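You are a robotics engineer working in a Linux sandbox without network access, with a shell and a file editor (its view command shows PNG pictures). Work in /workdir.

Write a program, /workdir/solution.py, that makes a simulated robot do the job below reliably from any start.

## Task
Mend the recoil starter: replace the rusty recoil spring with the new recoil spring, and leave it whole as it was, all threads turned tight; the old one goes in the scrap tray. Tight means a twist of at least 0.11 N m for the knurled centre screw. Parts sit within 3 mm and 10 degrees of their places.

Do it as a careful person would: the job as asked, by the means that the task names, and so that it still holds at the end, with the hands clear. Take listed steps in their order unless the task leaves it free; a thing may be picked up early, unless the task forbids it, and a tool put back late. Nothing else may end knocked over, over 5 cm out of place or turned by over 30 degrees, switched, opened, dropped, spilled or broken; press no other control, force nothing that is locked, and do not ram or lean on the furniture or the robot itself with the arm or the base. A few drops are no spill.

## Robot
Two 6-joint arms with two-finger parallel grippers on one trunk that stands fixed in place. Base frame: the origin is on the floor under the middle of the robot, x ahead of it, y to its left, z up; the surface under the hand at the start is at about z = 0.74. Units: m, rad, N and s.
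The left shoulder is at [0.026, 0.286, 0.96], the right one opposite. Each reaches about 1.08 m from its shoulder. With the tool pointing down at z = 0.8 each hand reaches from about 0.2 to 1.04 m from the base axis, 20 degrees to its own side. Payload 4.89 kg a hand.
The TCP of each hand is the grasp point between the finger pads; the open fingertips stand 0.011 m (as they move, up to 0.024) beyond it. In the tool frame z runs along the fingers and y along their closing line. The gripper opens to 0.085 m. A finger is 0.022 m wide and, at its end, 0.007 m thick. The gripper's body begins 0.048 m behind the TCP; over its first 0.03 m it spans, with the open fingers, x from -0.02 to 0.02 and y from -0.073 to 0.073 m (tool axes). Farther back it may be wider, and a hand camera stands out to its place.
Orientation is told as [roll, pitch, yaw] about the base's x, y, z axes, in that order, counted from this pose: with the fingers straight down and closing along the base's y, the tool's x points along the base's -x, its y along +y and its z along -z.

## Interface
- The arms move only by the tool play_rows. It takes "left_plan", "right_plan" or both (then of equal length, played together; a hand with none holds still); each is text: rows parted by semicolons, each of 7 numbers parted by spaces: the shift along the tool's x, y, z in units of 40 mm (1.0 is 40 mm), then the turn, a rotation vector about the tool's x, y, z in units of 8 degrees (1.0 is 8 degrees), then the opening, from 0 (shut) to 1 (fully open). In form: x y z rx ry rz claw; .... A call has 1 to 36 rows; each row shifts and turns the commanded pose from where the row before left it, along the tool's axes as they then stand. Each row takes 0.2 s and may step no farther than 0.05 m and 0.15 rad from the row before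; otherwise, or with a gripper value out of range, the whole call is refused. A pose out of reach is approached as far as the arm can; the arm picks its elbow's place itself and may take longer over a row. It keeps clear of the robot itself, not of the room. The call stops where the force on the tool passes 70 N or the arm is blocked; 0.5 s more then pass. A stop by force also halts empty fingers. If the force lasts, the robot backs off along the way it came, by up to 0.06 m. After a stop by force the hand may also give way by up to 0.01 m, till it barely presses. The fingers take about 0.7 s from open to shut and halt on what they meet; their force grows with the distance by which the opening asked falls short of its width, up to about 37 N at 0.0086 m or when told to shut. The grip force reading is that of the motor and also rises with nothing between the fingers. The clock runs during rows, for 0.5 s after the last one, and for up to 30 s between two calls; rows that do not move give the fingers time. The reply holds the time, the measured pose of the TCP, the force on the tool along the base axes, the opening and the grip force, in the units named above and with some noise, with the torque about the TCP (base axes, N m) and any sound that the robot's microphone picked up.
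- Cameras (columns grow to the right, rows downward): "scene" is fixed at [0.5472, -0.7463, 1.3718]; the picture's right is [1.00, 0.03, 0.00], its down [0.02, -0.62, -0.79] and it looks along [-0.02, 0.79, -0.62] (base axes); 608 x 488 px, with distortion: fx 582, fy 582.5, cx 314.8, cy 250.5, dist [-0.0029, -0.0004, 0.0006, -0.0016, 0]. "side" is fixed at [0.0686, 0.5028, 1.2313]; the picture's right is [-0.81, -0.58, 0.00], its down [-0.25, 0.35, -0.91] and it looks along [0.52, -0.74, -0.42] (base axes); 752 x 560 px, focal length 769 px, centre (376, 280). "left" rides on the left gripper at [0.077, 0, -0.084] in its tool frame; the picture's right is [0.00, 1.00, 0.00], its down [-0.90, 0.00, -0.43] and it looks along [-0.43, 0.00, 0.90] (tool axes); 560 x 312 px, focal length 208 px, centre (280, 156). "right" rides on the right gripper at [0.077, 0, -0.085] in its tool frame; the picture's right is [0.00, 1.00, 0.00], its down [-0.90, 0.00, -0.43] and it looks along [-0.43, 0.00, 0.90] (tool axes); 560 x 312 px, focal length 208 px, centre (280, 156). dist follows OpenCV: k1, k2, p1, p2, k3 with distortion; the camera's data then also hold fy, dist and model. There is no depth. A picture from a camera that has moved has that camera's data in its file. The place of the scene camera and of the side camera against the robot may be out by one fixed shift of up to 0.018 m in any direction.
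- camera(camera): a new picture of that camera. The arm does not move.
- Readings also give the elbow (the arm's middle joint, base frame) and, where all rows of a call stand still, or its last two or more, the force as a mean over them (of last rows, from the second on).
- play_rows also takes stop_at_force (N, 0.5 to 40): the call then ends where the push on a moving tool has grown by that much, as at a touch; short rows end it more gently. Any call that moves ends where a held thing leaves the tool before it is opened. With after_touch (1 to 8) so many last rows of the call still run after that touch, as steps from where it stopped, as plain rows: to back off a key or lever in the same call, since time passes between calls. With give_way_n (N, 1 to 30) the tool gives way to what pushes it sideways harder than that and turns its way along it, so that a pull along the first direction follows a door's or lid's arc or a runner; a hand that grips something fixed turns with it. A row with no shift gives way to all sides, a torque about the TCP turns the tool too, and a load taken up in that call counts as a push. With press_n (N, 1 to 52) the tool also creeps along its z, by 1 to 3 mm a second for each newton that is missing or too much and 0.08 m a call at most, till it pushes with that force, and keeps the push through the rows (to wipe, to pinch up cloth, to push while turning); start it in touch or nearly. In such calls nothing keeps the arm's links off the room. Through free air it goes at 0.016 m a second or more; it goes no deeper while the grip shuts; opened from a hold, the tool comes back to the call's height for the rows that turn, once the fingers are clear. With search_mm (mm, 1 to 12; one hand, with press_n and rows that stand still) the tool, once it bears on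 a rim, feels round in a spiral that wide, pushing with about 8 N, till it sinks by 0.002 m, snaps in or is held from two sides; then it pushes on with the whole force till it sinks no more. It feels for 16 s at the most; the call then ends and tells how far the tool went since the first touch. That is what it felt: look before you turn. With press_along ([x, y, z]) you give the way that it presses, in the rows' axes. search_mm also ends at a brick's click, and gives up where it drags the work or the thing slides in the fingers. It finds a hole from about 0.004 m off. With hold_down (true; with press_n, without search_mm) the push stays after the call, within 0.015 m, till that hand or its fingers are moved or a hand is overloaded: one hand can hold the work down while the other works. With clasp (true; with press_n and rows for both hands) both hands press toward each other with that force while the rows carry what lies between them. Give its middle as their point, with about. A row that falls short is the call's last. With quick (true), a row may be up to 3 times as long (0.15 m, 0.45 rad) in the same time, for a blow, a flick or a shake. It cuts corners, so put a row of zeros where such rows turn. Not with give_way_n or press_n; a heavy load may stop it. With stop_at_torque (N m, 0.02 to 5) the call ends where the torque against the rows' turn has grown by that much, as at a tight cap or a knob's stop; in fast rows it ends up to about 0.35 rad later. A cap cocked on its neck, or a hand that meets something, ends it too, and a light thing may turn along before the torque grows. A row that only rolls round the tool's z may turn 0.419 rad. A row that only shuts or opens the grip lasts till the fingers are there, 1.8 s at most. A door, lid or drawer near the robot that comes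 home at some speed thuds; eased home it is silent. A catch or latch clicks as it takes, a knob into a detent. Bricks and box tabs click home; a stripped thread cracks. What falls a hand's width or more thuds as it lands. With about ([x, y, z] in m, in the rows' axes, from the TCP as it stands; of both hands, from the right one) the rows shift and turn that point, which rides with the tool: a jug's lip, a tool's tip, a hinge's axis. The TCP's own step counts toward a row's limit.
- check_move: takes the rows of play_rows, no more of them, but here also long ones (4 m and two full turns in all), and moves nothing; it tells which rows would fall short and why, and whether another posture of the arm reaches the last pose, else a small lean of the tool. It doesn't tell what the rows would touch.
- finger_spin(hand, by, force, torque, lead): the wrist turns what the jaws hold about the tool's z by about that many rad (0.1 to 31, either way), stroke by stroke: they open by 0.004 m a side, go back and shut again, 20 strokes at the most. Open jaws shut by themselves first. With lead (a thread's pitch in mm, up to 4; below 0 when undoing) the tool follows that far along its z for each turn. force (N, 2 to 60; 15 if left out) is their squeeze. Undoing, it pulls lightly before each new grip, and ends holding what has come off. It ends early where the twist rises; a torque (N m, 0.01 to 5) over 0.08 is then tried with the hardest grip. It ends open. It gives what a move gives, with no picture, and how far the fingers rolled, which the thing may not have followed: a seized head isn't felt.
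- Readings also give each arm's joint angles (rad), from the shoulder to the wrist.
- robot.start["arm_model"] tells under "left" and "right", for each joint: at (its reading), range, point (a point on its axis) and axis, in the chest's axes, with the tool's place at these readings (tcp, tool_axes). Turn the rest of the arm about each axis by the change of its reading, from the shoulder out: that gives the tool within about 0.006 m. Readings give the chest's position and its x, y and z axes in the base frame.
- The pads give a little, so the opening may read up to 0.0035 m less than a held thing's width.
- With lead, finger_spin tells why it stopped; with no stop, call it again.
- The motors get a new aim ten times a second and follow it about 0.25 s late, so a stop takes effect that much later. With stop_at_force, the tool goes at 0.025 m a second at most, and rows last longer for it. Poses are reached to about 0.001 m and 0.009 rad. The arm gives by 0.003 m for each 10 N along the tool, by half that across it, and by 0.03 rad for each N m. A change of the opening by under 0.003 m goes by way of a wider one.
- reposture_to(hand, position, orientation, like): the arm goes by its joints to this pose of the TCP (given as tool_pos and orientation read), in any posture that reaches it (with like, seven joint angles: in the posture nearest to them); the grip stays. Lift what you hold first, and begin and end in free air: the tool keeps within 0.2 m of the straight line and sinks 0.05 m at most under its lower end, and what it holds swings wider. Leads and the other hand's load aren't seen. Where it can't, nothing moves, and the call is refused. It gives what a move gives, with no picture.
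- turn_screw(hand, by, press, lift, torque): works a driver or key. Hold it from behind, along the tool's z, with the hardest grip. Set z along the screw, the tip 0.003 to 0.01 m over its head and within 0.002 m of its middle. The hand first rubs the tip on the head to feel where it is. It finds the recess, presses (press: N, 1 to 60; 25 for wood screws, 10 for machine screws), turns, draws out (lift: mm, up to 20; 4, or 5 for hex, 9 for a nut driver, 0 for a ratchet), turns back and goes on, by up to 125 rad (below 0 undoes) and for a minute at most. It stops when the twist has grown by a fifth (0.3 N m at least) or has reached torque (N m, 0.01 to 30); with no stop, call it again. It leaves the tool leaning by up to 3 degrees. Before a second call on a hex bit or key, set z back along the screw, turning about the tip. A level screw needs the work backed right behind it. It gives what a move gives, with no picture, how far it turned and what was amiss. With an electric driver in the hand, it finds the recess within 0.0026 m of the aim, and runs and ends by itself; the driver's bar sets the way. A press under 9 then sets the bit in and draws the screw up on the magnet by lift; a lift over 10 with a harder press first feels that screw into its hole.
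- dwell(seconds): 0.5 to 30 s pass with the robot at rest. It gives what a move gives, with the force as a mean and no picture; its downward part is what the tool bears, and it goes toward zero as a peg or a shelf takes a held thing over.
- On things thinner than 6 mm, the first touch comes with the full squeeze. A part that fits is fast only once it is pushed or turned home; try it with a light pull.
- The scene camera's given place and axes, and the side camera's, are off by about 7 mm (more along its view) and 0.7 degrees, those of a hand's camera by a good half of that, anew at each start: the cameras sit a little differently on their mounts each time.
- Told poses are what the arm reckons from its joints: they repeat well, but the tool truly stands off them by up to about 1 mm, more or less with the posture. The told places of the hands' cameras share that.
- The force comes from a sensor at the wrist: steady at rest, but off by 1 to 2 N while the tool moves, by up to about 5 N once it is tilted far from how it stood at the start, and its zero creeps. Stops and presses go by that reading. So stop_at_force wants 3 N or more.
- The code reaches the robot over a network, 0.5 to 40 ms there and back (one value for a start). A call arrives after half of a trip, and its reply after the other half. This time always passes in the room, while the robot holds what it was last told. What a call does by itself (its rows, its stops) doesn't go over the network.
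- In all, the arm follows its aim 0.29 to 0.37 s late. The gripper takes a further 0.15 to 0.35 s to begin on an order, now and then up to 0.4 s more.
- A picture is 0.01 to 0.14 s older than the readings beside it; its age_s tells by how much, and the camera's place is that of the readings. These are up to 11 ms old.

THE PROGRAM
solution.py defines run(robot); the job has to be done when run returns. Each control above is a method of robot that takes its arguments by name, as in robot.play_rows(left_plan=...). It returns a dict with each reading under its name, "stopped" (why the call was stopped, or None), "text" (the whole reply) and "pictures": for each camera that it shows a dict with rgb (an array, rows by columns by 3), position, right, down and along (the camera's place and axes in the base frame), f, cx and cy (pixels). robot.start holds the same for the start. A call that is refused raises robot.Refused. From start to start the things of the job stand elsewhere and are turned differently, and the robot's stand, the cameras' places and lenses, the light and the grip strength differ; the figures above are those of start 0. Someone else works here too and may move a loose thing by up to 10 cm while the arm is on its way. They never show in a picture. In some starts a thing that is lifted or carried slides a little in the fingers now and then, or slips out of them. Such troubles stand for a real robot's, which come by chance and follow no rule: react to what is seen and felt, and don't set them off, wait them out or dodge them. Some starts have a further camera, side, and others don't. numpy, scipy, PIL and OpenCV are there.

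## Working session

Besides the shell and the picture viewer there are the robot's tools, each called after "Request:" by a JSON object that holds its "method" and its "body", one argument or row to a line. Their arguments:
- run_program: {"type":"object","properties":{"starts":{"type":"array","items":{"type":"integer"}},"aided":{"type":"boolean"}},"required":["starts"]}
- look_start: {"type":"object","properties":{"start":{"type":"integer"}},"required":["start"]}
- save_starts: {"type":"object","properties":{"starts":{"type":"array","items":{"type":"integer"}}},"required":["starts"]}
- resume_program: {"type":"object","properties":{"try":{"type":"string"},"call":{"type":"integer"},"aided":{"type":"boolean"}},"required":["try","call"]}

Start 0 reads:
time_s: 0.0
left_tool_pos: [0.5371, 0.161, 1.1088]
left_orientation: [0.0, 0.0, 0.0]
left_ft_force: [0.0, 0.0, 0.0]
left_torque: [0.0, 0.0, 0.0]
left_grip_width: 0.0852
left_finger_force: 0.0
left_joint angles: [0.25, 0.084, 0.0, 1.571, 1.655, 1.571, 0.248]
left_elbow: [0.0932, 0.4042, 1.384]
right_tool_pos: [0.6415, -0.2494, 1.0715]
right_orientation: [0.0, 0.0, 0.0]
right_ft_force: [0.0, 0.0, 0.0]
right_torque: [0.0, 0.0, 0.0]
right_grip_width: 0.0852
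right_finger_force: 0.1
right_joint angles: [0.063, 0.246, 0.0, 1.475, 1.721, 1.571, 0.063]
right_elbow: [0.1631, -0.407, 1.3721]
chest position: [0.0002, 0.0, 0.96]
chest axes: [[1.0, 0.0, 0.0], [0.0, 1.0, 0.0], [0.0, 0.0, 1.0]]
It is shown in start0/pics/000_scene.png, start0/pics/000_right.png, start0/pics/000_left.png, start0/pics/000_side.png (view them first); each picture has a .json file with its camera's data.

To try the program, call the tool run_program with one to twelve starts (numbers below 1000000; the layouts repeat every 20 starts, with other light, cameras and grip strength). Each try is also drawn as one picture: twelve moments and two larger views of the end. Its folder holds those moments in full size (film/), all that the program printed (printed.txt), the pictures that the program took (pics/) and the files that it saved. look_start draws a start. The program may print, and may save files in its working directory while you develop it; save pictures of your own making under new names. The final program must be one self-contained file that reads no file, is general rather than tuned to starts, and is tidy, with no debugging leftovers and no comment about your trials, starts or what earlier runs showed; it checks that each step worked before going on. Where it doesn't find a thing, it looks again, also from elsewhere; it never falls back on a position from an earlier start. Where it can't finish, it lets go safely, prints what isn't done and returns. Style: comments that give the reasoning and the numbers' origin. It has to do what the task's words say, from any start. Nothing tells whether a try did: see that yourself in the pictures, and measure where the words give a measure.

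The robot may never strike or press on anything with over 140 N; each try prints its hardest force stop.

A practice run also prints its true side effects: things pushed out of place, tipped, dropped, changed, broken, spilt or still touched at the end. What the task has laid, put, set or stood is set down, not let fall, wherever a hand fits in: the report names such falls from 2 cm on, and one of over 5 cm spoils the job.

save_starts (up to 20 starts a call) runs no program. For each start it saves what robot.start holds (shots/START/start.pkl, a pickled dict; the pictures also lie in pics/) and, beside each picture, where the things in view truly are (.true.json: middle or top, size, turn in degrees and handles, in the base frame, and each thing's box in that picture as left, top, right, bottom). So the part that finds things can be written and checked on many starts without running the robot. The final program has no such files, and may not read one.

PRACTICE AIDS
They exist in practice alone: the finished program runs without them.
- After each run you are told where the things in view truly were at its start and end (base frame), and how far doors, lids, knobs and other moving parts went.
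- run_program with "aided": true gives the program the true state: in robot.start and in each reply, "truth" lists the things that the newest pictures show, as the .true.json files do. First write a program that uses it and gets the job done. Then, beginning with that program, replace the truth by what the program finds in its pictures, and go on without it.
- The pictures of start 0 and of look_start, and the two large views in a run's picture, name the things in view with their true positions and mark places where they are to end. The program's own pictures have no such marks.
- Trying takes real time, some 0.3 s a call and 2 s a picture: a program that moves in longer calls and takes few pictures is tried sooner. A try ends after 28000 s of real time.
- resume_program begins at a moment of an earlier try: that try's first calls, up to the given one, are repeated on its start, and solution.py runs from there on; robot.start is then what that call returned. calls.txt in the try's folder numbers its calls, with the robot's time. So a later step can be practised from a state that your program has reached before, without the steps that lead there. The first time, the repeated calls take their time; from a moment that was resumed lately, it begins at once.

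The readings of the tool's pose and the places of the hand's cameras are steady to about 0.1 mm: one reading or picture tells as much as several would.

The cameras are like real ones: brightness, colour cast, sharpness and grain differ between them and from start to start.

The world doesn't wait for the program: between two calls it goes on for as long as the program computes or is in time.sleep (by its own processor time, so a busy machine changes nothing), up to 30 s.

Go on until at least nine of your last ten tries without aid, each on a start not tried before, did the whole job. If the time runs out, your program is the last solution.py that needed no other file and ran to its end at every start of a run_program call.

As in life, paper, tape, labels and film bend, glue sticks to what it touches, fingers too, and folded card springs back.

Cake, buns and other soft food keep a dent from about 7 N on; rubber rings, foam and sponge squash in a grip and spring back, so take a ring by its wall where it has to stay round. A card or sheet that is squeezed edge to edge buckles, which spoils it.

```bash
cd /workdir; ls -laR . | head -50; cat start0/pics/*.json; nproc; python3 -V
```

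```text
.:
total 16
drwxr-xr-x  4 agent agent 4096 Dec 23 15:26 .
drwxr-xr-x 22 root  root  4096 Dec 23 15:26 ..
drwxr-xr-x  2 agent agent 4096 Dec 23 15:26 pics
drwxr-xr-x  3 agent agent 4096 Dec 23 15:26 start0

./pics:
total 8
drwxr-xr-x 2 agent agent 4096 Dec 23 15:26 .
drwxr-xr-x 4 agent agent 4096 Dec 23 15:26 ..

./start0:
total 12
drwxr-xr-x 3 agent agent 4096 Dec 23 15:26 .
drwxr-xr-x 4 agent agent 4096 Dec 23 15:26 ..
drwxr-xr-x 2 agent agent 4096 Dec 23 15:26 pics

./start0/pics:
total 1588
drwxr-xr-x 2 agent agent   4096 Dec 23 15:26 .
drwxr-xr-x 3 agent agent   4096 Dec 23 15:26 ..
-rw-r--r-- 1 agent agent    196 Jan  1  1970 000_left.json
-rw-r--r-- 1 agent agent 249466 Jan  1  1970 000_left.png
-rw-r--r-- 1 agent agent    197 Jan  1  1970 000_right.json
-rw-r--r-- 1 agent agent 267054 Jan  1  1970 000_right.png
-rw-r--r-- 1 agent agent    276 Jan  1  1970 000_scene.json
-rw-r--r-- 1 agent agent 425135 Jan  1  1970 000_scene.png
-rw-r--r-- 1 agent agent    199 Jan  1  1970 000_side.json
-rw-r--r-- 1 agent agent 655069 Jan  1  1970 000_side.png
{"position": [0.4603, 0.1613, 1.1932], "right": [0.0016, 1.0, 0.0003], "down": [0.9021, -0.0016, 0.4315], "along": [0.4315, -0.0004, -0.9021], "f": 207.7, "cx": 280.0, "cy": 156.0, "age_s": 0.036}{"position": [0.5648, -0.2494, 1.156], "right": [0.0005, 1.0, -0.0002], "down": [0.9021, -0.0004, 0.4315], "along": [0.4315, -0.0005, -0.9021], "f": 207.7, "cx": 280.0, "cy": 156.0, "age_s": 0.047}{"position": [0.5472, -0.7463, 1.3718], "right": [0.9997, 0.0264, 0.0], "down": [0.0163, -0.6168, -0.787], "along": [-0.0208, 0.7867, -0.617], "f": 582.0, "cx": 314.8, "cy": 250.5, "fy": 582.5, "dist": [-0.0029, -0.0004, 0.0006, -0.0016, 0], "model": "radial", "age_s": 0.029}{"position": [0.0686, 0.5028, 1.2313], "right": [-0.8149,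 -0.5796, 0.0], "down": [-0.2461, 0.3459, -0.9054], "along": [0.5248, -0.7378, -0.4245], "f": 769.3, "cx": 376.0, "cy": 280.0, "age_s": 0.025}2
Python 3.13.15
```

View /workdir/start0/pics/000_scene.png

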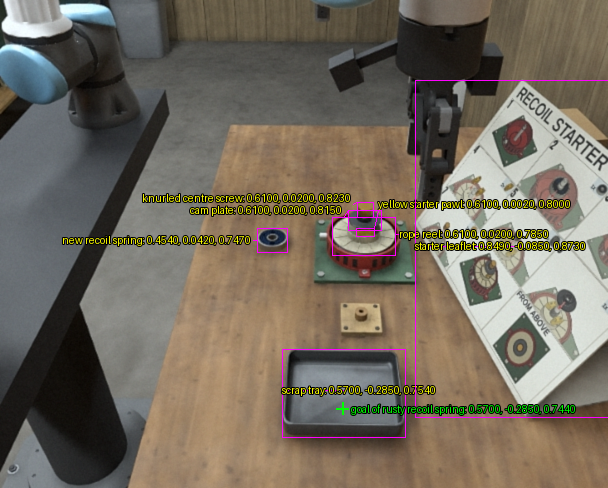

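View /workdir/start0/pics/000_right.png

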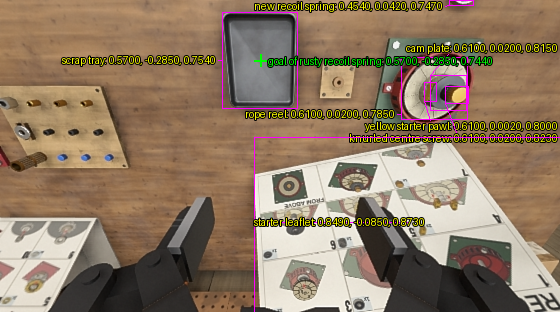

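View /workdir/start0/pics/000_left.png

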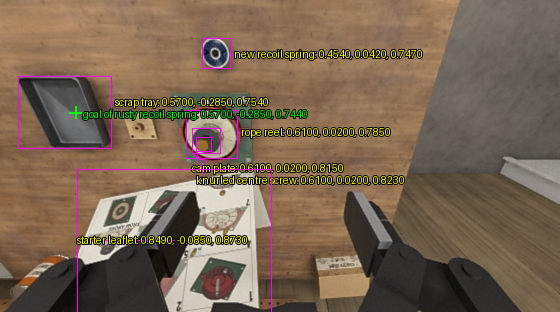

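View /workdir/start0/pics/000_side.png

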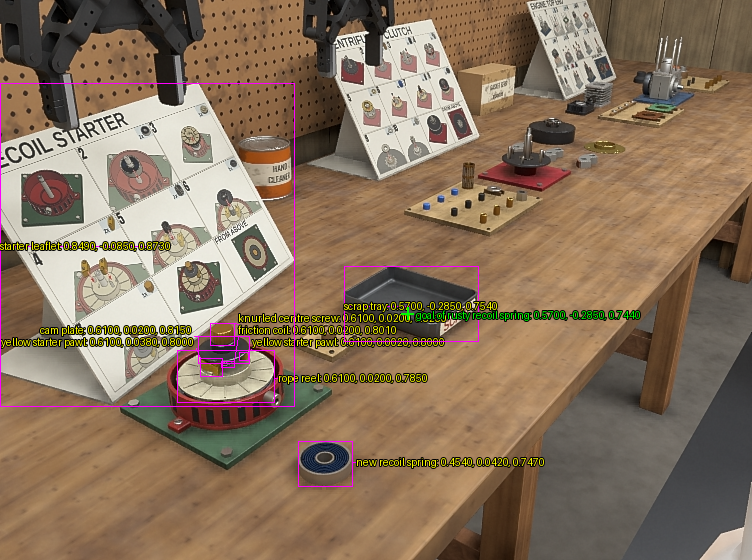

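Request:
{"method": "save_starts", "body": {
  "starts": [0,1,2,3,4,5,6,7,8,9,10,11,12,13,14,15,16,17,18,19]
}}

```text
shots/0: start.pkl, pics/000_scene.true.json, pics/000_right.true.json, pics/000_left.true.json, pics/000_side.true.json
shots/1: start.pkl, pics/000_scene.true.json, pics/000_right.true.json, pics/000_left.true.json, pics/000_side.true.json
shots/2: start.pkl, pics/000_scene.true.json, pics/000_right.true.json, pics/000_left.true.json, pics/000_side.true.json
shots/3: start.pkl, pics/000_scene.true.json, pics/000_right.true.json, pics/000_left.true.json, pics/000_side.true.json
shots/4: start.pkl, pics/000_scene.true.json, pics/000_right.true.json, pics/000_left.true.json, pics/000_side.true.json
shots/5: start.pkl, pics/000_scene.true.json, pics/000_right.true.json, pics/000_left.true.json, pics/000_side.true.json
shots/6: start.pkl, pics/000_scene.true.json, pics/000_right.true.json, pics/000_left.true.json, pics/000_side.true.json
shots/7: start.pkl, pics/000_scene.true.json, pics/000_right.true.json, pics/000_left.true.json, pics/000_side.true.json
shots/8: start.pkl, pics/000_scene.true.json, pics/000_right.true.json, pics/000_left.true.json, pics/000_side.true.json
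shots/9: start.pkl, pics/000_scene.true.json, pics/000_right.true.json, pics/000_left.true.json, pics/000_side.true.json
shots/10: start.pkl, pics/000_scene.true.json, pics/000_right.true.json, pics/000_left.true.json, pics/000_side.true.json
shots/11: start.pkl, pics/000_scene.true.json, pics/000_right.true.json, pics/000_left.true.json, pics/000_side.true.json
shots/12: start.pkl, pics/000_scene.true.json, pics/000_right.true.json, pics/000_left.true.json, pics/000_side.true.json
shots/13: start.pkl, pics/000_scene.true.json, pics/000_right.true.json, pics/000_left.true.json, pics/000_side.true.json
shots/14: start.pkl, pics/000_scene.true.json, pics/000_right.true.json, pics/000_left.true.json, pics/000_side.true.json
shots/15: start.pkl, pics/000_scene.true.json, pics/000_right.true.json, pics/000_left.true.json, pics/000_side.true.json
shots/16: start.pkl, pics/000_scene.true.json, pics/000_right.true.json, pics/000_left.true.json, pics/000_side.true.json
shots/17: start.pkl, pics/000_scene.true.json, pics/000_right.true.json, pics/000_left.true.json, pics/000_side.true.json
shots/18: start.pkl, pics/000_scene.true.json, pics/000_right.true.json, pics/000_left.true.json, pics/000_side.true.json
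shots/19: start.pkl, pics/000_scene.true.json, pics/000_right.true.json, pics/000_left.true.json, pics/000_side.true.json
```

```bash
cd /workdir; ls -R shots/0; cat shots/0/pics/000_side.true.json; echo; python3 -c "
import pickle
s=pickle.load(open('shots/0/start.pkl','rb'))
for k,v in s.items():
    if k!='pictures': print(k, repr(v))
for k,v in s['pictures'].items(): print(k, {a:(b if a!='rgb' else b.shape) for a,b in v.items()})
"
```

```text
shots/0:
pics
start.pkl

shots/0/pics:
000_left.json
000_left.png
000_left.true.json
000_right.json
000_right.png
000_right.true.json
000_scene.json
000_scene.png
000_scene.true.json
000_side.json
000_side.png
000_side.true.json
{"time_s": 0.0, "things": [{"name": "new recoil spring", "centre": [0.454, 0.042, 0.747], "size": [0.052, 0.052, 0.013], "yaw": -13.0, "tilt": 0, "foot_top_z": [0.74, 0.753], "box": [298, 441, 352, 486]}, {"name": "rope reel", "centre": [0.61, 0.02, 0.785], "size": [0.104, 0.104, 0.036], "yaw": -90.0, "tilt": 0, "foot_top_z": [0.767, 0.803], "box": [177, 350, 274, 402]}, {"name": "yellow starter pawl", "centre": [0.61, 0.002, 0.8], "size": [0.011, 0.03, 0.014], "yaw": -90.0, "tilt": 0, "foot_top_z": [0.793, 0.808], "box": [239, 352, 248, 360]}, {"name": "yellow starter pawl", "centre": [0.61, 0.038, 0.8], "size": [0.011, 0.03, 0.014], "yaw": 90.0, "tilt": 0, "foot_top_z": [0.793, 0.808], "box": [200, 358, 222, 376]}, {"name": "friction coil", "centre": [0.61, 0.02, 0.801], "size": [0.02, 0.019, 0.016], "yaw": -90.0, "tilt": 0, "foot_top_z": [0.793, 0.809], "box": [221, 361, 234, 367]}, {"name": "cam plate", "centre": [0.61, 0.02, 0.815], "size": [0.054, 0.054, 0.012], "yaw": -90.0, "tilt": 0, "foot_top_z": [0.809, 0.821], "box": [198, 336, 249, 363]}, {"name": "knurled centre screw", "centre": [0.61,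 0.02, 0.823], "size": [0.024, 0.024, 0.026], "yaw": -90.0, "tilt": 0, "foot_top_z": [0.81, 0.836], "box": [210, 323, 234, 345]}, {"name": "scrap tray", "top": [0.57, -0.285, 0.744], "size": [0.108, 0.138], "yaw": 90.0}, {"name": "scrap tray", "centre": [0.57, -0.285, 0.754], "size": [0.12, 0.15, 0.028], "yaw": -90.0, "tilt": 0, "foot_top_z": [0.74, 0.768], "box": [344, 266, 478, 341]}, {"name": "starter leaflet", "centre": [0.849, -0.085, 0.873], "size": [0.42, 0.193, 0.265], "yaw": -77.0, "tilt": 0, "foot_top_z": [0.74, 1.005], "box": [0, 83, 294, 406]}]}
stopped None
text 'time_s: 0.0\nleft_tool_pos: [0.5371, 0.161, 1.1088]\nleft_orientation: [0.0, 0.0, 0.0]\nleft_ft_force: [0.0, 0.0, 0.0]\nleft_torque: [0.0, 0.0, 0.0]\nleft_grip_width: 0.0852\nleft_finger_force: 0.0\nleft_joint angles: [0.25, 0.084, 0.0, 1.571, 1.655, 1.571, 0.248]\nleft_elbow: [0.0932, 0.4042, 1.384]\nright_tool_pos: [0.6415, -0.2494, 1.0715]\nright_orientation: [0.0, 0.0, 0.0]\nright_ft_force: [0.0, 0.0, 0.0]\nright_torque: [0.0, 0.0, 0.0]\nright_grip_width: 0.0852\nright_finger_force: 0.1\nright_joint angles: [0.063, 0.246, 0.0, 1.475, 1.721, 1.571, 0.063]\nright_elbow: [0.1631, -0.407, 1.3721]\nchest position: [0.0002, 0.0, 0.96]\nchest axes: [[1.0, 0.0, 0.0], [0.0, 1.0, 0.0], [0.0, 0.0, 1.0]]'
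time_s 0.0
left_tool_pos [0.5371, 0.161, 1.1088]
left_orientation [0.0, 0.0, 0.0]
left_ft_force [0.0, 0.0, 0.0]
left_torque [0.0, 0.0, 0.0]
left_grip_width 0.0852
left_finger_force 0.0
left_joint angles [0.25, 0.084, 0.0, 1.571, 1.655, 1.571, 0.248]
left_elbow [0.0932, 0.4042, 1.384]
right_tool_pos [0.6415, -0.2494, 1.0715]
right_orientation [0.0, 0.0, 0.0]
right_ft_force [0.0, 0.0, 0.0]
right_torque [0.0, 0.0, 0.0]
right_grip_width 0.0852
right_finger_force 0.1
right_joint angles [0.063, 0.246, 0.0, 1.475, 1.721, 1.571, 0.063]
right_elbow [0.1631, -0.407, 1.3721]
chest position [0.0002, 0.0, 0.96]
chest axes [[1.0, 0.0, 0.0], [0.0, 1.0, 0.0], [0.0, 0.0, 1.0]]
arm_model {'left': {'at': [0.24871, 0.0836, 0.0, 1.57062, 1.65422, 1.57149, 0.24819], 'range': [[-2.96706, 2.96706], [-1.65806, 1.95477], [0.0, 0.0], [0.03491, 2.86234], [-1.15192, 4.76475], [-2.96706, 2.96706], [-3.05433, 3.05433]], 'point': [[0.06, 0.42, 0.0], [0.026, 0.2862, 0.0], [0.026, 0.2862, 0.0], [0.0927, 0.4045, 0.4235], [0.4713, 0.3083, 0.3908], [0.44, 0.1852, 0.3908], [0.537, 0.1606, 0.2908]], 'axis': [[0.0, 0.0, -1.0], [0.2462, 0.9692, 0.0], [0.0, 0.0, 0.0], [0.2462, 0.9692, 0.0], [-0.2462, -0.9692, 0.0], [0.9692, -0.2462, -0.0001], [-0.0001, -0.0007, 1.0]], 'slides': [False, False, False, False, False, False, False], 'tcp': [0.537, 0.1607, 0.1488], 'tool_axes': [[-1.0, 0.0005, -0.0001], [0.0005, 1.0, 0.0007], [0.0001, 0.0007, -1.0]]}, 'right': {'at': [0.06266, 0.24592, 0.0, 1.47533, 1.72159, 1.57062, 0.06213], 'range': [[-2.96706, 2.96706], [-1.65806, 1.95477], [0.0, 0.0], [0.03491, 2.86234], [-1.15192, 4.76475], [-2.96706, 2.96706], [-3.05433, 3.05433]], 'point': [[0.06, -0.42, 0.0], [0.0514, -0.2823, 0.0], [0.0514, -0.2823, 0.0], [0.1628, -0.4065, 0.4122], [0.5497, -0.3823, 0.3534], [0.5417, -0.2556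, 0.3534], [0.6415, -0.2493, 0.2534]], 'axis': [[0.0, 0.0, 1.0], [-0.0625, 0.998, 0.0], [0.0, 0.0, 0.0], [-0.0625, 0.998, 0.0], [0.0625, -0.998, 0.0], [-0.998, -0.0625, -0.0002], [0.0002, 0.0002, -1.0]], 'slides': [False, False, False, False, False, False, False], 'tcp': [0.6416, -0.2493, 0.1114], 'tool_axes': [[-1.0, -0.0004, -0.0002], [-0.0004, 1.0, 0.0002], [0.0002, 0.0002, -1.0]]}}
scene {'position': array([ 0.5472, -0.7463,  1.3718]), 'right': array([0.9997, 0.0264, 0.    ]), 'down': array([ 0.0163, -0.6168, -0.787 ]), 'along': array([-0.0208,  0.7867, -0.617 ]), 'f': 582.0, 'cx': 314.8, 'cy': 250.5, 'fy': 582.5, 'dist': array([-0.0029, -0.0004,  0.0006, -0.0016,  0.    ]), 'model': 'radial', 'age_s': 0.029, 'rgb': (488, 608, 3)}
right {'position': array([ 0.5648, -0.2494,  1.156 ]), 'right': array([ 5.e-04,  1.e+00, -2.e-04]), 'down': array([ 9.021e-01, -4.000e-04,  4.315e-01]), 'along': array([ 4.315e-01, -5.000e-04, -9.021e-01]), 'f': 207.7, 'cx': 280.0, 'cy': 156.0, 'age_s': 0.047, 'rgb': (312, 560, 3)}
left {'position': array([0.4603, 0.1613, 1.1932]), 'right': array([1.6e-03, 1.0e+00, 3.0e-04]), 'down': array([ 0.9021, -0.0016,  0.4315]), 'along': array([ 4.315e-01, -4.000e-04, -9.021e-01]), 'f': 207.7, 'cx': 280.0, 'cy': 156.0, 'age_s': 0.036, 'rgb': (312, 560, 3)}
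side {'position': array([0.0686, 0.5028, 1.2313]), 'right': array([-0.8149, -0.5796,  0.    ]), 'down': array([-0.2461,  0.3459, -0.9054]), 'along': array([ 0.5248, -0.7378, -0.4245]), 'f': 769.3, 'cx': 376.0, 'cy': 280.0, 'age_s': 0.025, 'rgb': (560, 752, 3)}
```

```bash
cd /workdir; python3 -c "
import pickle,json,glob
for i in range(20):
    s=pickle.load(open(f'shots/{i}/start.pkl','rb'))
    T={}
    for f in glob.glob(f'shots/{i}/pics/*.true.json'):
        d=json.load(open(f))
        if i==0 and not T: print(type(d))
        for t in (d if isinstance(d,list) else d.get('things',[])):
            T[t['name']]=t
    print(i, s['left_tool_pos'], s['right_tool_pos'], s['chest position'], list(s['pictures']))
    for k,t in sorted(T.items()): print('    ',k,{a:b for a,b in t.items() if a not in ('name','box','size')})
" | head -150
```

```text
<class 'dict'>
0 [0.5371, 0.161, 1.1088] [0.6415, -0.2494, 1.0715] [0.0002, 0.0, 0.96] ['scene', 'right', 'left', 'side']
     cam plate {'centre': [0.61, 0.02, 0.815], 'yaw': -90.0, 'tilt': 0, 'foot_top_z': [0.809, 0.821]}
     friction coil {'centre': [0.61, 0.02, 0.801], 'yaw': -90.0, 'tilt': 0, 'foot_top_z': [0.793, 0.809]}
     knurled centre screw {'centre': [0.61, 0.02, 0.823], 'yaw': -90.0, 'tilt': 0, 'foot_top_z': [0.81, 0.836]}
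     new recoil spring {'centre': [0.454, 0.042, 0.747], 'yaw': -13.0, 'tilt': 0, 'foot_top_z': [0.74, 0.753]}
     rope reel {'centre': [0.61, 0.02, 0.785], 'yaw': -90.0, 'tilt': 0, 'foot_top_z': [0.767, 0.803]}
     scrap tray {'centre': [0.57, -0.285, 0.754], 'yaw': -90.0, 'tilt': 0, 'foot_top_z': [0.74, 0.768]}
     starter leaflet {'centre': [0.849, -0.085, 0.873], 'yaw': -77.0, 'tilt': 0, 'foot_top_z': [0.74, 1.005]}
     yellow starter pawl {'centre': [0.61, 0.038, 0.8], 'yaw': 90.0, 'tilt': 0, 'foot_top_z': [0.793, 0.808]}
1 [0.5384, 0.2573, 1.0954] [0.6191, -0.2529, 1.0215] [-0.0, 0.0, 0.96] ['scene', 'right', 'left', 'side']
     blue retaining cap {'centre': [0.856, -0.52, 0.754], 'yaw': -90.0, 'tilt': 0, 'foot_top_z': [0.749, 0.759]}
     bronze pivot bush {'centre': [0.74, -0.57, 0.757], 'yaw': -90.0, 'tilt': 0, 'foot_top_z': [0.749, 0.765]}
     cam plate {'centre': [0.71, 0.12, 0.815], 'yaw': -90.0, 'tilt': 0, 'foot_top_z': [0.809, 0.821]}
     knurled centre screw {'centre': [0.71, 0.12, 0.823], 'yaw': -90.0, 'tilt': 0, 'foot_top_z': [0.81, 0.836]}
     new recoil spring {'centre': [0.64, -0.095, 0.747], 'yaw': -176.0, 'tilt': 0, 'foot_top_z': [0.74, 0.753]}
     rope reel {'centre': [0.71, 0.12, 0.785], 'yaw': -90.0, 'tilt': 0, 'foot_top_z': [0.767, 0.803]}
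     rubber damper {'centre': [0.798, -0.52, 0.756], 'yaw': -90.0, 'tilt': 0, 'foot_top_z': [0.749, 0.763]}
     scrap tray {'centre': [0.506, -0.076, 0.754], 'yaw': 92.0, 'tilt': 0, 'foot_top_z': [0.74, 0.768]}
     yellow starter pawl {'centre': [0.71, 0.138, 0.8], 'yaw': 90.0, 'tilt': 0, 'foot_top_z': [0.793, 0.808]}
2 [0.5399, 0.1502, 1.1142] [0.634, -0.3134, 1.0991] [0.0001, 0.0001, 0.96] ['scene', 'right', 'left', 'side']
     cam plate {'centre': [0.51, 0.02, 0.815], 'yaw': -90.0, 'tilt': 0, 'foot_top_z': [0.809, 0.821]}
     knurled centre screw {'centre': [0.51, 0.02, 0.823], 'yaw': -90.0, 'tilt': 0, 'foot_top_z': [0.81, 0.836]}
     new recoil spring {'centre': [0.431, -0.125, 0.747], 'yaw': 6.0, 'tilt': 0, 'foot_top_z': [0.74, 0.753]}
     rope reel {'centre': [0.51, 0.02, 0.785], 'yaw': -90.0, 'tilt': 0, 'foot_top_z': [0.767, 0.803]}
     scrap tray {'centre': [0.47, -0.285, 0.754], 'yaw': -90.0, 'tilt': 0, 'foot_top_z': [0.74, 0.768]}
     starter leaflet {'centre': [0.754, -0.097, 0.873], 'yaw': -106.0, 'tilt': 0, 'foot_top_z': [0.74, 1.005]}
     yellow starter pawl {'centre': [0.51, 0.039, 0.8], 'yaw': 90.0, 'tilt': 0, 'foot_top_z': [0.793, 0.808]}
3 [0.6363, 0.4084, 1.0245] [0.6312, -0.1756, 1.0174] [-0.0001, 0.0001, 0.9599] ['scene', 'right', 'left', 'side']
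     blue retaining cap {'centre': [0.706, -0.52, 0.754], 'yaw': -90.0, 'tilt': 0, 'foot_top_z': [0.749, 0.759]}
     bronze pivot bush {'centre': [0.59, -0.52, 0.757], 'yaw': -90.0, 'tilt': 0, 'foot_top_z': [0.749, 0.765]}
     cam plate {'centre': [0.56, 0.17, 0.815], 'yaw': -90.0, 'tilt': 0, 'foot_top_z': [0.809, 0.821]}
     friction coil {'centre': [0.56, 0.17, 0.801], 'yaw': -90.0, 'tilt': 0, 'foot_top_z': [0.793, 0.809]}
     knurled centre screw {'centre': [0.56, 0.17, 0.823], 'yaw': -90.0, 'tilt': 0, 'foot_top_z': [0.81, 0.836]}
     new recoil spring {'centre': [0.389, -0.005, 0.747], 'yaw': 168.0, 'tilt': 0, 'foot_top_z': [0.74, 0.753]}
     rope reel {'centre': [0.56, 0.17, 0.785], 'yaw': -90.0, 'tilt': 0, 'foot_top_z': [0.767, 0.803]}
     rubber damper {'centre': [0.648, -0.52, 0.756], 'yaw': -90.0, 'tilt': 0, 'foot_top_z': [0.749, 0.763]}
     scrap tray {'centre': [0.52, -0.135, 0.754], 'yaw': -90.0, 'tilt': 0, 'foot_top_z': [0.74, 0.768]}
     starter leaflet {'centre': [0.866, 0.128, 0.873], 'yaw': -87.0, 'tilt': 0, 'foot_top_z': [0.74, 1.005]}
     yellow starter pawl {'centre': [0.56, 0.189, 0.8], 'yaw': 90.0, 'tilt': 0, 'foot_top_z': [0.793, 0.808]}
4 [0.6448, 0.3352, 1.0533] [0.5523, -0.0984, 1.0845] [-0.0, -0.0002, 0.9599] ['scene', 'right', 'left', 'side']
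     cam plate {'centre': [0.51, 0.12, 0.815], 'yaw': -90.0, 'tilt': 0, 'foot_top_z': [0.809, 0.821]}
     friction coil {'centre': [0.51, 0.12, 0.801], 'yaw': -90.0, 'tilt': 0, 'foot_top_z': [0.793, 0.809]}
     knurled centre screw {'centre': [0.51, 0.12, 0.823], 'yaw': -90.0, 'tilt': 0, 'foot_top_z': [0.81, 0.836]}
     new recoil spring {'centre': [0.375, 0.118, 0.747], 'yaw': 137.0, 'tilt': 0, 'foot_top_z': [0.74, 0.753]}
     rope reel {'centre': [0.51, 0.12, 0.785], 'yaw': -90.0, 'tilt': 0, 'foot_top_z': [0.767, 0.803]}
     scrap tray {'centre': [0.47, -0.185, 0.754], 'yaw': -90.0, 'tilt': 0, 'foot_top_z': [0.74, 0.768]}
     starter grips carton {'centre': [0.95, 0.45, 0.78], 'yaw': -83.0, 'tilt': 0, 'foot_top_z': [0.74, 0.82]}
     starter leaflet {'centre': [0.784, 0.072, 0.873], 'yaw': -99.0, 'tilt': 0, 'foot_top_z': [0.74, 1.005]}
     yellow starter pawl {'centre': [0.51, 0.139, 0.8], 'yaw': 90.0, 'tilt': 0, 'foot_top_z': [0.793, 0.808]}
5 [0.5345, 0.1697, 1.1132] [0.6206, -0.2613, 1.0323] [0.0, 0.0001, 0.96] ['scene', 'right', 'left', 'side']
     cam plate {'centre': [0.51, 0.02, 0.815], 'yaw': -90.0, 'tilt': 0, 'foot_top_z': [0.809, 0.821]}
     friction coil {'centre': [0.51, 0.02, 0.801], 'yaw': -90.0, 'tilt': 0, 'foot_top_z': [0.793, 0.809]}
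     knurled centre screw {'centre': [0.51, 0.02, 0.823], 'yaw': -90.0, 'tilt': 0, 'foot_top_z': [0.81, 0.836]}
     new recoil spring {'centre': [0.314, -0.028, 0.747], 'yaw': -146.0, 'tilt': 0, 'foot_top_z': [0.74, 0.753]}
     rope reel {'centre': [0.51, 0.02, 0.785], 'yaw': -90.0, 'tilt': 0, 'foot_top_z': [0.767, 0.803]}
     scrap tray {'centre': [0.47, -0.285, 0.754], 'yaw': -90.0, 'tilt': 0, 'foot_top_z': [0.74, 0.768]}
     starter leaflet {'centre': [0.797, -0.002, 0.873], 'yaw': -78.0, 'tilt': 0, 'foot_top_z': [0.74, 1.005]}
     yellow starter pawl {'centre': [0.51, 0.038, 0.8], 'yaw': 90.0, 'tilt': 0, 'foot_top_z': [0.793, 0.808]}
6 [0.555, 0.3668, 1.0511] [0.555, -0.0798, 1.104] [-0.0001, -0.0, 0.96] ['scene', 'right', 'left', 'side']
     cam plate {'centre': [0.56, 0.17, 0.815], 'yaw': -90.0, 'tilt': 0, 'foot_top_z': [0.809, 0.821]}
     knurled centre screw {'centre': [0.56, 0.17, 0.823], 'yaw': -90.0, 'tilt': 0, 'foot_top_z': [0.81, 0.836]}
     new recoil spring {'centre': [0.386, 0.041, 0.747], 'yaw': -140.0, 'tilt': 0, 'foot_top_z': [0.74, 0.753]}
     rope reel {'centre': [0.56, 0.17, 0.785], 'yaw': -90.0, 'tilt': 0, 'foot_top_z': [0.767, 0.803]}
     scrap tray {'centre': [0.52, -0.135, 0.754], 'yaw': -90.0, 'tilt': 0, 'foot_top_z': [0.74, 0.768]}
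     starter leaflet {'centre': [0.867, 0.076, 0.873], 'yaw': -107.0, 'tilt': 0, 'foot_top_z': [0.74, 1.005]}
     yellow starter pawl {'centre': [0.56, 0.189, 0.8], 'yaw': 90.0, 'tilt': 0, 'foot_top_z': [0.793, 0.808]}
7 [0.5169, 0.3803, 1.0293] [0.5501, -0.1091, 1.0635] [-0.0, 0.0, 0.9601] ['scene', 'right', 'left', 'side']
     cam plate {'centre': [0.66, 0.17, 0.815], 'yaw': -90.0, 'tilt': 0, 'foot_top_z': [0.809, 0.821]}
     friction coil {'centre': [0.66, 0.17, 0.801], 'yaw': -90.0, 'tilt': 0, 'foot_top_z': [0.793, 0.809]}
     knurled centre screw {'centre': [0.66, 0.17, 0.823], 'yaw': -90.0, 'tilt': 0, 'foot_top_z': [0.81, 0.836]}
     new recoil spring {'centre': [0.473, 0.163, 0.747], 'yaw': -139.0, 'tilt': 0, 'foot_top_z': [0.74, 0.753]}
     rope reel {'centre': [0.66, 0.17, 0.785], 'yaw': -90.0, 'tilt': 0, 'foot_top_z': [0.767, 0.803]}
     scrap tray {'centre': [0.62, -0.135, 0.754], 'yaw': -90.0, 'tilt': 0, 'foot_top_z': [0.74, 0.768]}
     yellow starter pawl {'centre': [0.66, 0.188, 0.8], 'yaw': 90.0, 'tilt': 0, 'foot_top_z': [0.793, 0.808]}
8 [0.4871, 0.5005, 1.102] [0.5598, -0.0385, 1.0651] [-0.0, 0.0001, 0.9601] ['scene', 'right', 'left', 'side']
     cam plate {'centre': [0.51, 0.22, 0.815], 'yaw': -90.0, 'tilt': 0, 'foot_top_z': [0.809, 0.821]}
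     knurled centre screw {'centre': [0.51, 0.22, 0.823], 'yaw': -90.0, 'tilt': 0, 'foot_top_z': [0.81, 0.836]}
     new recoil spring {'centre': [0.344, 0.135, 0.747], 'yaw': 15.0, 'tilt': 0, 'foot_top_z': [0.74, 0.753]}
     rope reel {'centre': [0.51, 0.22, 0.785], 'yaw': -90.0, 'tilt': 0, 'foot_top_z': [0.767, 0.803]}
     scrap tray {'centre': [0.47, -0.085, 0.754], 'yaw': -90.0, 'tilt': 0, 'foot_top_z': [0.74, 0.768]}
     starter leaflet {'centre': [0.764, 0.108, 0.873], 'yaw': -82.0, 'tilt': 0, 'foot_top_z': [0.74, 1.005]}
     yellow starter pawl {'centre': [0.51, 0.238, 0.8], 'yaw': 90.0, 'tilt': 0, 'foot_top_z': [0.793, 0.808]}
9 [0.6161, 0.4476, 1.0373] [0.5319, -0.1766, 1.1106] [-0.0001, 0.0, 0.9601] ['scene', 'right', 'left', 'side']
     cam plate {'centre': [0.56, 0.17, 0.815], 'yaw': -90.0, 'tilt': 0, 'foot_top_z': [0.809, 0.821]}
     knurled centre screw {'centre': [0.56, 0.17, 0.823], 'yaw': -90.0, 'tilt': 0, 'foot_top_z': [0.81, 0.836]}
     new recoil spring {'centre': [0.464, -0.01, 0.747], 'yaw': -30.0, 'tilt': 0, 'foot_top_z': [0.74, 0.753]}
     rope reel {'centre': [0.56, 0.17, 0.785], 'yaw': -90.0, 'tilt': 0, 'foot_top_z': [0.767, 0.803]}
     scrap tray {'centre': [0.52, -0.135, 0.754], 'yaw': -90.0, 'tilt': 0, 'foot_top_z': [0.74, 0.768]}
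     starter leaflet {'centre': [0.791, 0.112, 0.873], 'yaw': -104.0, 'tilt': 0, 'foot_top_z': [0.74, 1.005]}
     yellow starter pawl {'centre': [0.56, 0.188, 0.8], 'yaw': 90.0, 'tilt': 0, 'foot_top_z': [0.793, 0.808]}
10 [0.6101, 0.3541, 1.1033] [0.6115, -0.1771, 1.0181] [-0.0002, 0.0001, 0.9599] ['scene', 'right', 'left', 'side']
     blue retaining cap {'centre': [0.806, -0.47, 0.754], 'yaw': -90.0, 'tilt': 0, 'foot_top_z': [0.749, 0.759]}
     bronze pivot bush {'centre': [0.69, -0.52, 0.757], 'yaw': -90.0, 'tilt': 0, 'foot_top_z': [0.749, 0.765]}
     cam plate {'centre': [0.66, 0.17, 0.815], 'yaw': -90.0, 'tilt': 0, 'foot_top_z': [0.809, 0.821]}
     knurled centre screw {'centre': [0.66, 0.17, 0.823], 'yaw': -90.0, 'tilt': 0, 'foot_top_z': [0.81, 0.836]}
     new recoil spring {'centre': [0.504, 0.193, 0.747], 'yaw': 23.0, 'tilt': 0, 'foot_top_z': [0.74, 0.753]}
     rope reel {'centre': [0.66, 0.17, 0.785], 'yaw': -90.0, 'tilt': 0, 'foot_top_z': [0.767, 0.803]}
     rubber damper {'centre': [0.748, -0.47, 0.756], 'yaw': -90.0, 'tilt': 0, 'foot_top_z': [0.749, 0.763]}
     scrap tray {'centre': [0.62, -0.135, 0.754], 'yaw': -90.0, 'tilt': 0, 'foot_top_z': [0.74, 0.768]}
     yellow starter pawl {'centre': [0.66, 0.189, 0.8], 'yaw': 90.0, 'tilt': 0, 'foot_top_z': [0.793, 0.808]}
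11 [0.6284, 0.3809, 1.1198] [0.5442, -0.1354, 1.0883] [-0.0, 0.0, 0.9601] ['scene', 'right', 'left', 'side']
     cam plate {'centre': [0.51, 0.12, 0.815], 'yaw': -90.0, 'tilt': 0, 'foot_top_z': [0.809, 0.821]}
     friction coil {'centre': [0.51, 0.12, 0.801], 'yaw': -90.0, 'tilt': 0, 'foot_top_z': [0.793, 0.809]}
     knurled centre screw {'centre': [0.51, 0.12, 0.823], 'yaw': -90.0, 'tilt': 0, 'foot_top_z': [0.81, 0.836]}
     new recoil spring {'centre': [0.341, 0.043, 0.747], 'yaw': -96.0, 'tilt': 0, 'foot_top_z': [0.74, 0.753]}
     rope reel {'centre': [0.51, 0.12, 0.785], 'yaw': -90.0, 'tilt': 0, 'foot_top_z': [0.767, 0.803]}
     scrap tray {'centre': [0.47, -0.185, 0.754], 'yaw': -90.0, 'tilt': 0, 'foot_top_z': [0.74, 0.768]}
     starter leaflet {'centre': [0.778, 0.114, 0.873], 'yaw': -82.0, 'tilt': 0, 'foot_top_z': [0.74, 1.005]}
     yellow starter pawl {'centre': [0.51, 0.139, 0.8], 'yaw': 90.0, 'tilt': 0, 'foot_top_z': [0.793, 0.808]}
12 [0.568, 0.2414, 1.104] [0.5358, -0.1635, 1.1038] [0.0, 0.0002, 0.9599] ['scene', 'right', 'left', 'side']
     cam plate {'centre': [0.71, 0.12, 0.815], 'yaw': -90.0, 'tilt': 0, 'foot_top_z': [0.809, 0.821]}
     friction coil {'centre': [0.71, 0.12, 0.801], 'yaw': -90.0, 'tilt': 0, 'foot_top_z': [0.793, 0.809]}
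     knurled centre screw {'centre': [0.71, 0.12, 0.823], 'yaw': -90.0, 'tilt': 0, 'foot_top_z': [0.81, 0.836]}
     new recoil spring {'centre': [0.581, -0.032, 0.747], 'yaw': -19.0, 'tilt': 0, 'foot_top_z': [0.74, 0.753]}
     rope reel {'centre': [0.71, 0.12, 0.785], 'yaw': -90.0, 'tilt': 0, 'foot_top_z': [0.767, 0.803]}
     scrap tray {'centre': [0.67, -0.185, 0.754], 'yaw': -90.0, 'tilt': 0, 'foot_top_z': [0.74, 0.768]}
     yellow starter pawl {'centre': [0.71, 0.138, 0.8], 'yaw': 90.0, 'tilt': 0, 'foot_top_z': [0.793, 0.808]}
13 [0.5632, 0.2944, 1.0821] [0.5372, -0.1609, 1.0394] [0.0001, 0.0, 0.96] ['scene', 'right', 'left', 'side']
     cam plate {'centre': [0.771, 0.163, 0.815], 'yaw': -45.0, 'tilt': 0, 'foot_top_z': [0.809, 0.821]}
     friction coil {'centre': [0.771, 0.163, 0.801], 'yaw': -45.0, 'tilt': 0, 'foot_top_z': [0.793, 0.809]}
     knurled centre screw {'centre': [0.771, 0.163, 0.823], 'yaw': -45.0, 'tilt': 0, 'foot_top_z': [0.81, 0.836]}
     new recoil spring {'centre': [0.802, -0.026, 0.747], 'yaw': -95.0, 'tilt': 0, 'foot_top_z': [0.74, 0.753]}
     rope reel {'centre': [0.771, 0.163, 0.785], 'yaw': -45.0, 'tilt': 0, 'foot_top_z': [0.767, 0.803]}
     scrap tray {'top': [0.958, -0.081, 0.744], 'yaw': 135.0}
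     yellow starter pawl {'centre': [0.758, 0.176, 0.8], 'yaw': 135.0, 'tilt': 0, 'foot_top_z': [0.793, 0.808]}
14 [0.5792, 0.2063, 1.0378] [0.6109, -0.3145, 1.0814] [0.0, 0.0002, 0.9601] ['scene', 'right', 'left', 'side']
     bronze pivot bush {'centre': [0.59, -0.62, 0.757], 'yaw': -90.0, 'tilt': 0, 'foot_top_z': [0.749, 0.765]}
     cam plate {'centre': [0.56, 0.02, 0.815], 'yaw': -90.0, 'tilt': 0, 'foot_top_z': [0.809, 0.821]}
     knurled centre screw {'centre': [0.56, 0.02, 0.823], 'yaw': -90.0, 'tilt': 0, 'foot_top_z': [0.81, 0.836]}
     new recoil spring {'centre': [0.389, 0.05, 0.747], 'yaw': 16.0, 'tilt': 0, 'foot_top_z': [0.74, 0.753]}
     rope reel {'centre': [0.56, 0.02, 0.785], 'yaw': -90.0, 'tilt': 0, 'foot_top_z': [0.767, 0.803]}
     rubber damper {'centre': [0.648, -0.62, 0.756], 'yaw': -90.0, 'tilt': 0, 'foot_top_z': [0.749, 0.763]}
     scrap tray {'centre': [0.369, -0.213, 0.754], 'yaw': 119.0, 'tilt': 0, 'foot_top_z': [0.74, 0.768]}
     yellow starter pawl {'centre': [0.56, 0.039, 0.8], 'yaw': 90.0, 'tilt': 0, 'foot_top_z': [0.793, 0.808]}
15 [0.6524, 0.2779, 1.0525] [0.6289, -0.244, 1.03] [-0.0002, 0.0, 0.9599] ['scene', 'right', 'left', 'side']
     blue retaining cap {'centre': [0.756, -0.57, 0.754], 'yaw': -90.0, 'tilt': 0, 'foot_top_z': [0.749, 0.759]}
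     bronze pivot bush {'centre': [0.64, -0.57, 0.757], 'yaw': -90.0, 'tilt': 0, 'foot_top_z': [0.749, 0.765]}
     cam plate {'centre': [0.61, 0.12, 0.815], 'yaw': -90.0, 'tilt': 0, 'foot_top_z': [0.809, 0.821]}
     knurled centre screw {'centre': [0.61, 0.12, 0.823], 'yaw': -90.0, 'tilt': 0, 'foot_top_z': [0.81, 0.836]}
     new recoil spring {'centre': [0.415, 0.041, 0.747], 'yaw': -53.0, 'tilt': 0, 'foot_top_z': [0.74, 0.753]}
     rope reel {'centre': [0.61, 0.12, 0.785], 'yaw': -90.0, 'tilt': 0, 'foot_top_z': [0.767, 0.803]}
     rubber damper {'centre': [0.698, -0.57, 0.756], 'yaw': -90.0, 'tilt': 0, 'foot_top_z': [0.749, 0.763]}
     scrap tray {'centre': [0.57, -0.185, 0.754], 'yaw': -90.0, 'tilt': 0, 'foot_top_z': [0.74, 0.768]}
     starter leaflet {'centre': [0.865, 0.179, 0.873], 'yaw': -90.0, 'tilt': 0, 'foot_top_z': [0.74, 1.005]}
     yellow starter pawl {'centre': [0.61, 0.138, 0.8], 'yaw': 90.0, 'tilt': 0, 'foot_top_z': [0.793, 0.808]}
16 [0.6368, 0.2269, 1.066] [0.5546, -0.2414, 1.0294] [0.0001, -0.0001, 0.9599] ['scene', 'right', 'left', 'side']
     bronze pivot bush {'centre': [0.59, -0.57, 0.757], 'yaw': -90.0, 'tilt': 0, 'foot_top_z': [0.749, 0.765]}
     cam plate {'centre': [0.56, 0.07, 0.815], 'yaw': -90.0, 'tilt': 0, 'foot_top_z': [0.809, 0.821]}
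     friction coil {'centre': [0.56, 0.07, 0.801], 'yaw': -90.0, 'tilt': 0, 'foot_top_z': [0.793, 0.809]}Exception ignored on flushing sys.stdout:
BrokenPipeError: [Errno 32] Broken pipe
```

```bash
cd /workdir; python3 -c "
import pickle,json,glob
for i in range(20):
    s=pickle.load(open(f'shots/{i}/start.pkl','rb'))
    T={}
    for f in glob.glob(f'shots/{i}/pics/*.true.json'):
        for t in json.load(open(f))['things']: T[t['name']]=t
    g=lambda n:(T[n].get('centre',T[n].get('top'))[:2],T[n]['yaw']) if n in T else None
    print(i, g('rope reel'), 'new',g('new recoil spring'),'tray',g('scrap tray'),'leaf',g('starter leaflet'), s['pictures']['scene']['position'].round(2), len(s['pictures']))
"
cat > mont.py <<'E'
import sys, numpy as np
from PIL import Image, ImageDraw
def mont(files, cols, out, scale=1.0, labels=None):
    ims=[Image.open(f).convert('RGB') if isinstance(f,str) else Image.fromarray(f) for f in files]
    ims=[i.resize((int(i.width*scale),int(i.height*scale)),Image.LANCZOS) for i in ims]
    w=max(i.width for i in ims);h=max(i.height for i in ims)
    rows=(len(ims)+cols-1)//cols
    M=Image.new('RGB',(w*cols,h*rows))
    d=ImageDraw.Draw(M)
    for k,i in enumerate(ims):
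        M.paste(i,((k%cols)*w,(k//cols)*h))
        d.text(((k%cols)*w+3,(k//cols)*h+3),str(labels[k] if labels else k),fill=(255,255,0))
    M.save(out)
if __name__=='__main__':
    mont(sys.argv[4:],int(sys.argv[2]),sys.argv[1],float(sys.argv[3]))
E
python3 -c "
from mont import mont
mont([f'shots/{i}/pics/000_scene.png' for i in range(20)],5,'m.png',0.65)
"
```

```text
0 ([0.61, 0.02], -90.0) new ([0.454, 0.042], -13.0) tray ([0.57, -0.285], -90.0) leaf ([0.849, -0.085], -77.0) [ 0.55 -0.75  1.37] 4
1 ([0.71, 0.12], -90.0) new ([0.64, -0.095], -176.0) tray ([0.506, -0.076], 92.0) leaf None [0.28 0.7  1.35] 4
2 ([0.51, 0.02], -90.0) new ([0.431, -0.125], 6.0) tray ([0.47, -0.285], -90.0) leaf ([0.754, -0.097], -106.0) [0.14 0.84 1.46] 4
3 ([0.56, 0.17], -90.0) new ([0.389, -0.005], 168.0) tray ([0.52, -0.135], -90.0) leaf ([0.866, 0.128], -87.0) [ 0.21 -0.31  1.58] 4
4 ([0.51, 0.12], -90.0) new ([0.375, 0.118], 137.0) tray ([0.47, -0.185], -90.0) leaf ([0.784, 0.072], -99.0) [ 0.03 -0.55  1.32] 4
5 ([0.51, 0.02], -90.0) new ([0.314, -0.028], -146.0) tray ([0.47, -0.285], -90.0) leaf ([0.797, -0.002], -78.0) [ 0.23 -0.7   1.42] 4
6 ([0.56, 0.17], -90.0) new ([0.386, 0.041], -140.0) tray ([0.52, -0.135], -90.0) leaf ([0.867, 0.076], -107.0) [ 0.03 -0.19  1.57] 4
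7 ([0.66, 0.17], -90.0) new ([0.473, 0.163], -139.0) tray ([0.62, -0.135], -90.0) leaf None [ 0.21 -0.53  1.33] 4
8 ([0.51, 0.22], -90.0) new ([0.344, 0.135], 15.0) tray ([0.47, -0.085], -90.0) leaf ([0.764, 0.108], -82.0) [ 0.14 -0.3   1.57] 4
9 ([0.56, 0.17], -90.0) new ([0.464, -0.01], -30.0) tray ([0.52, -0.135], -90.0) leaf ([0.791, 0.112], -104.0) [ 0.13 -0.23  1.58] 4
10 ([0.66, 0.17], -90.0) new ([0.504, 0.193], 23.0) tray ([0.62, -0.135], -90.0) leaf None [ 0.19 -0.22  1.62] 4
11 ([0.51, 0.12], -90.0) new ([0.341, 0.043], -96.0) tray ([0.47, -0.185], -90.0) leaf ([0.778, 0.114], -82.0) [-0.06  0.82  1.76] 4
12 ([0.71, 0.12], -90.0) new ([0.581, -0.032], -19.0) tray ([0.67, -0.185], -90.0) leaf None [ 0.29 -0.61  1.4 ] 4
13 ([0.771, 0.163], -45.0) new ([0.802, -0.026], -95.0) tray ([0.958, -0.081], 135.0) leaf None [ 0.76 -0.45  1.59] 4
14 ([0.56, 0.02], -90.0) new ([0.389, 0.05], 16.0) tray ([0.369, -0.213], 119.0) leaf None [ 0.18 -0.44  1.63] 4
15 ([0.61, 0.12], -90.0) new ([0.415, 0.041], -53.0) tray ([0.57, -0.185], -90.0) leaf ([0.865, 0.179], -90.0) [0.13 0.69 1.41] 4
16 ([0.56, 0.07], -90.0) new ([0.409, 0.037], -149.0) tray ([0.52, -0.235], -90.0) leaf ([0.789, 0.073], -100.0) [-0.01 -0.56  1.4 ] 4
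17 ([0.51, 0.12], -90.0) new ([0.305, 0.032], -70.0) tray ([0.47, -0.185], -90.0) leaf ([0.717, 0.001], -100.0) [0.77 0.4  1.57] 4
18 ([0.51, 0.17], -90.0) new ([0.394, 0.029], -16.0) tray ([0.47, -0.135], -90.0) leaf ([0.728, 0.09], -103.0) [0.2  0.76 1.32] 4
19 ([0.51, 0.17], -90.0) new ([0.31, 0.114], -3.0) tray ([0.47, -0.135], -90.0) leaf ([0.769, 0.142], -92.0) [ 0.39 -0.54  1.44] 4
```

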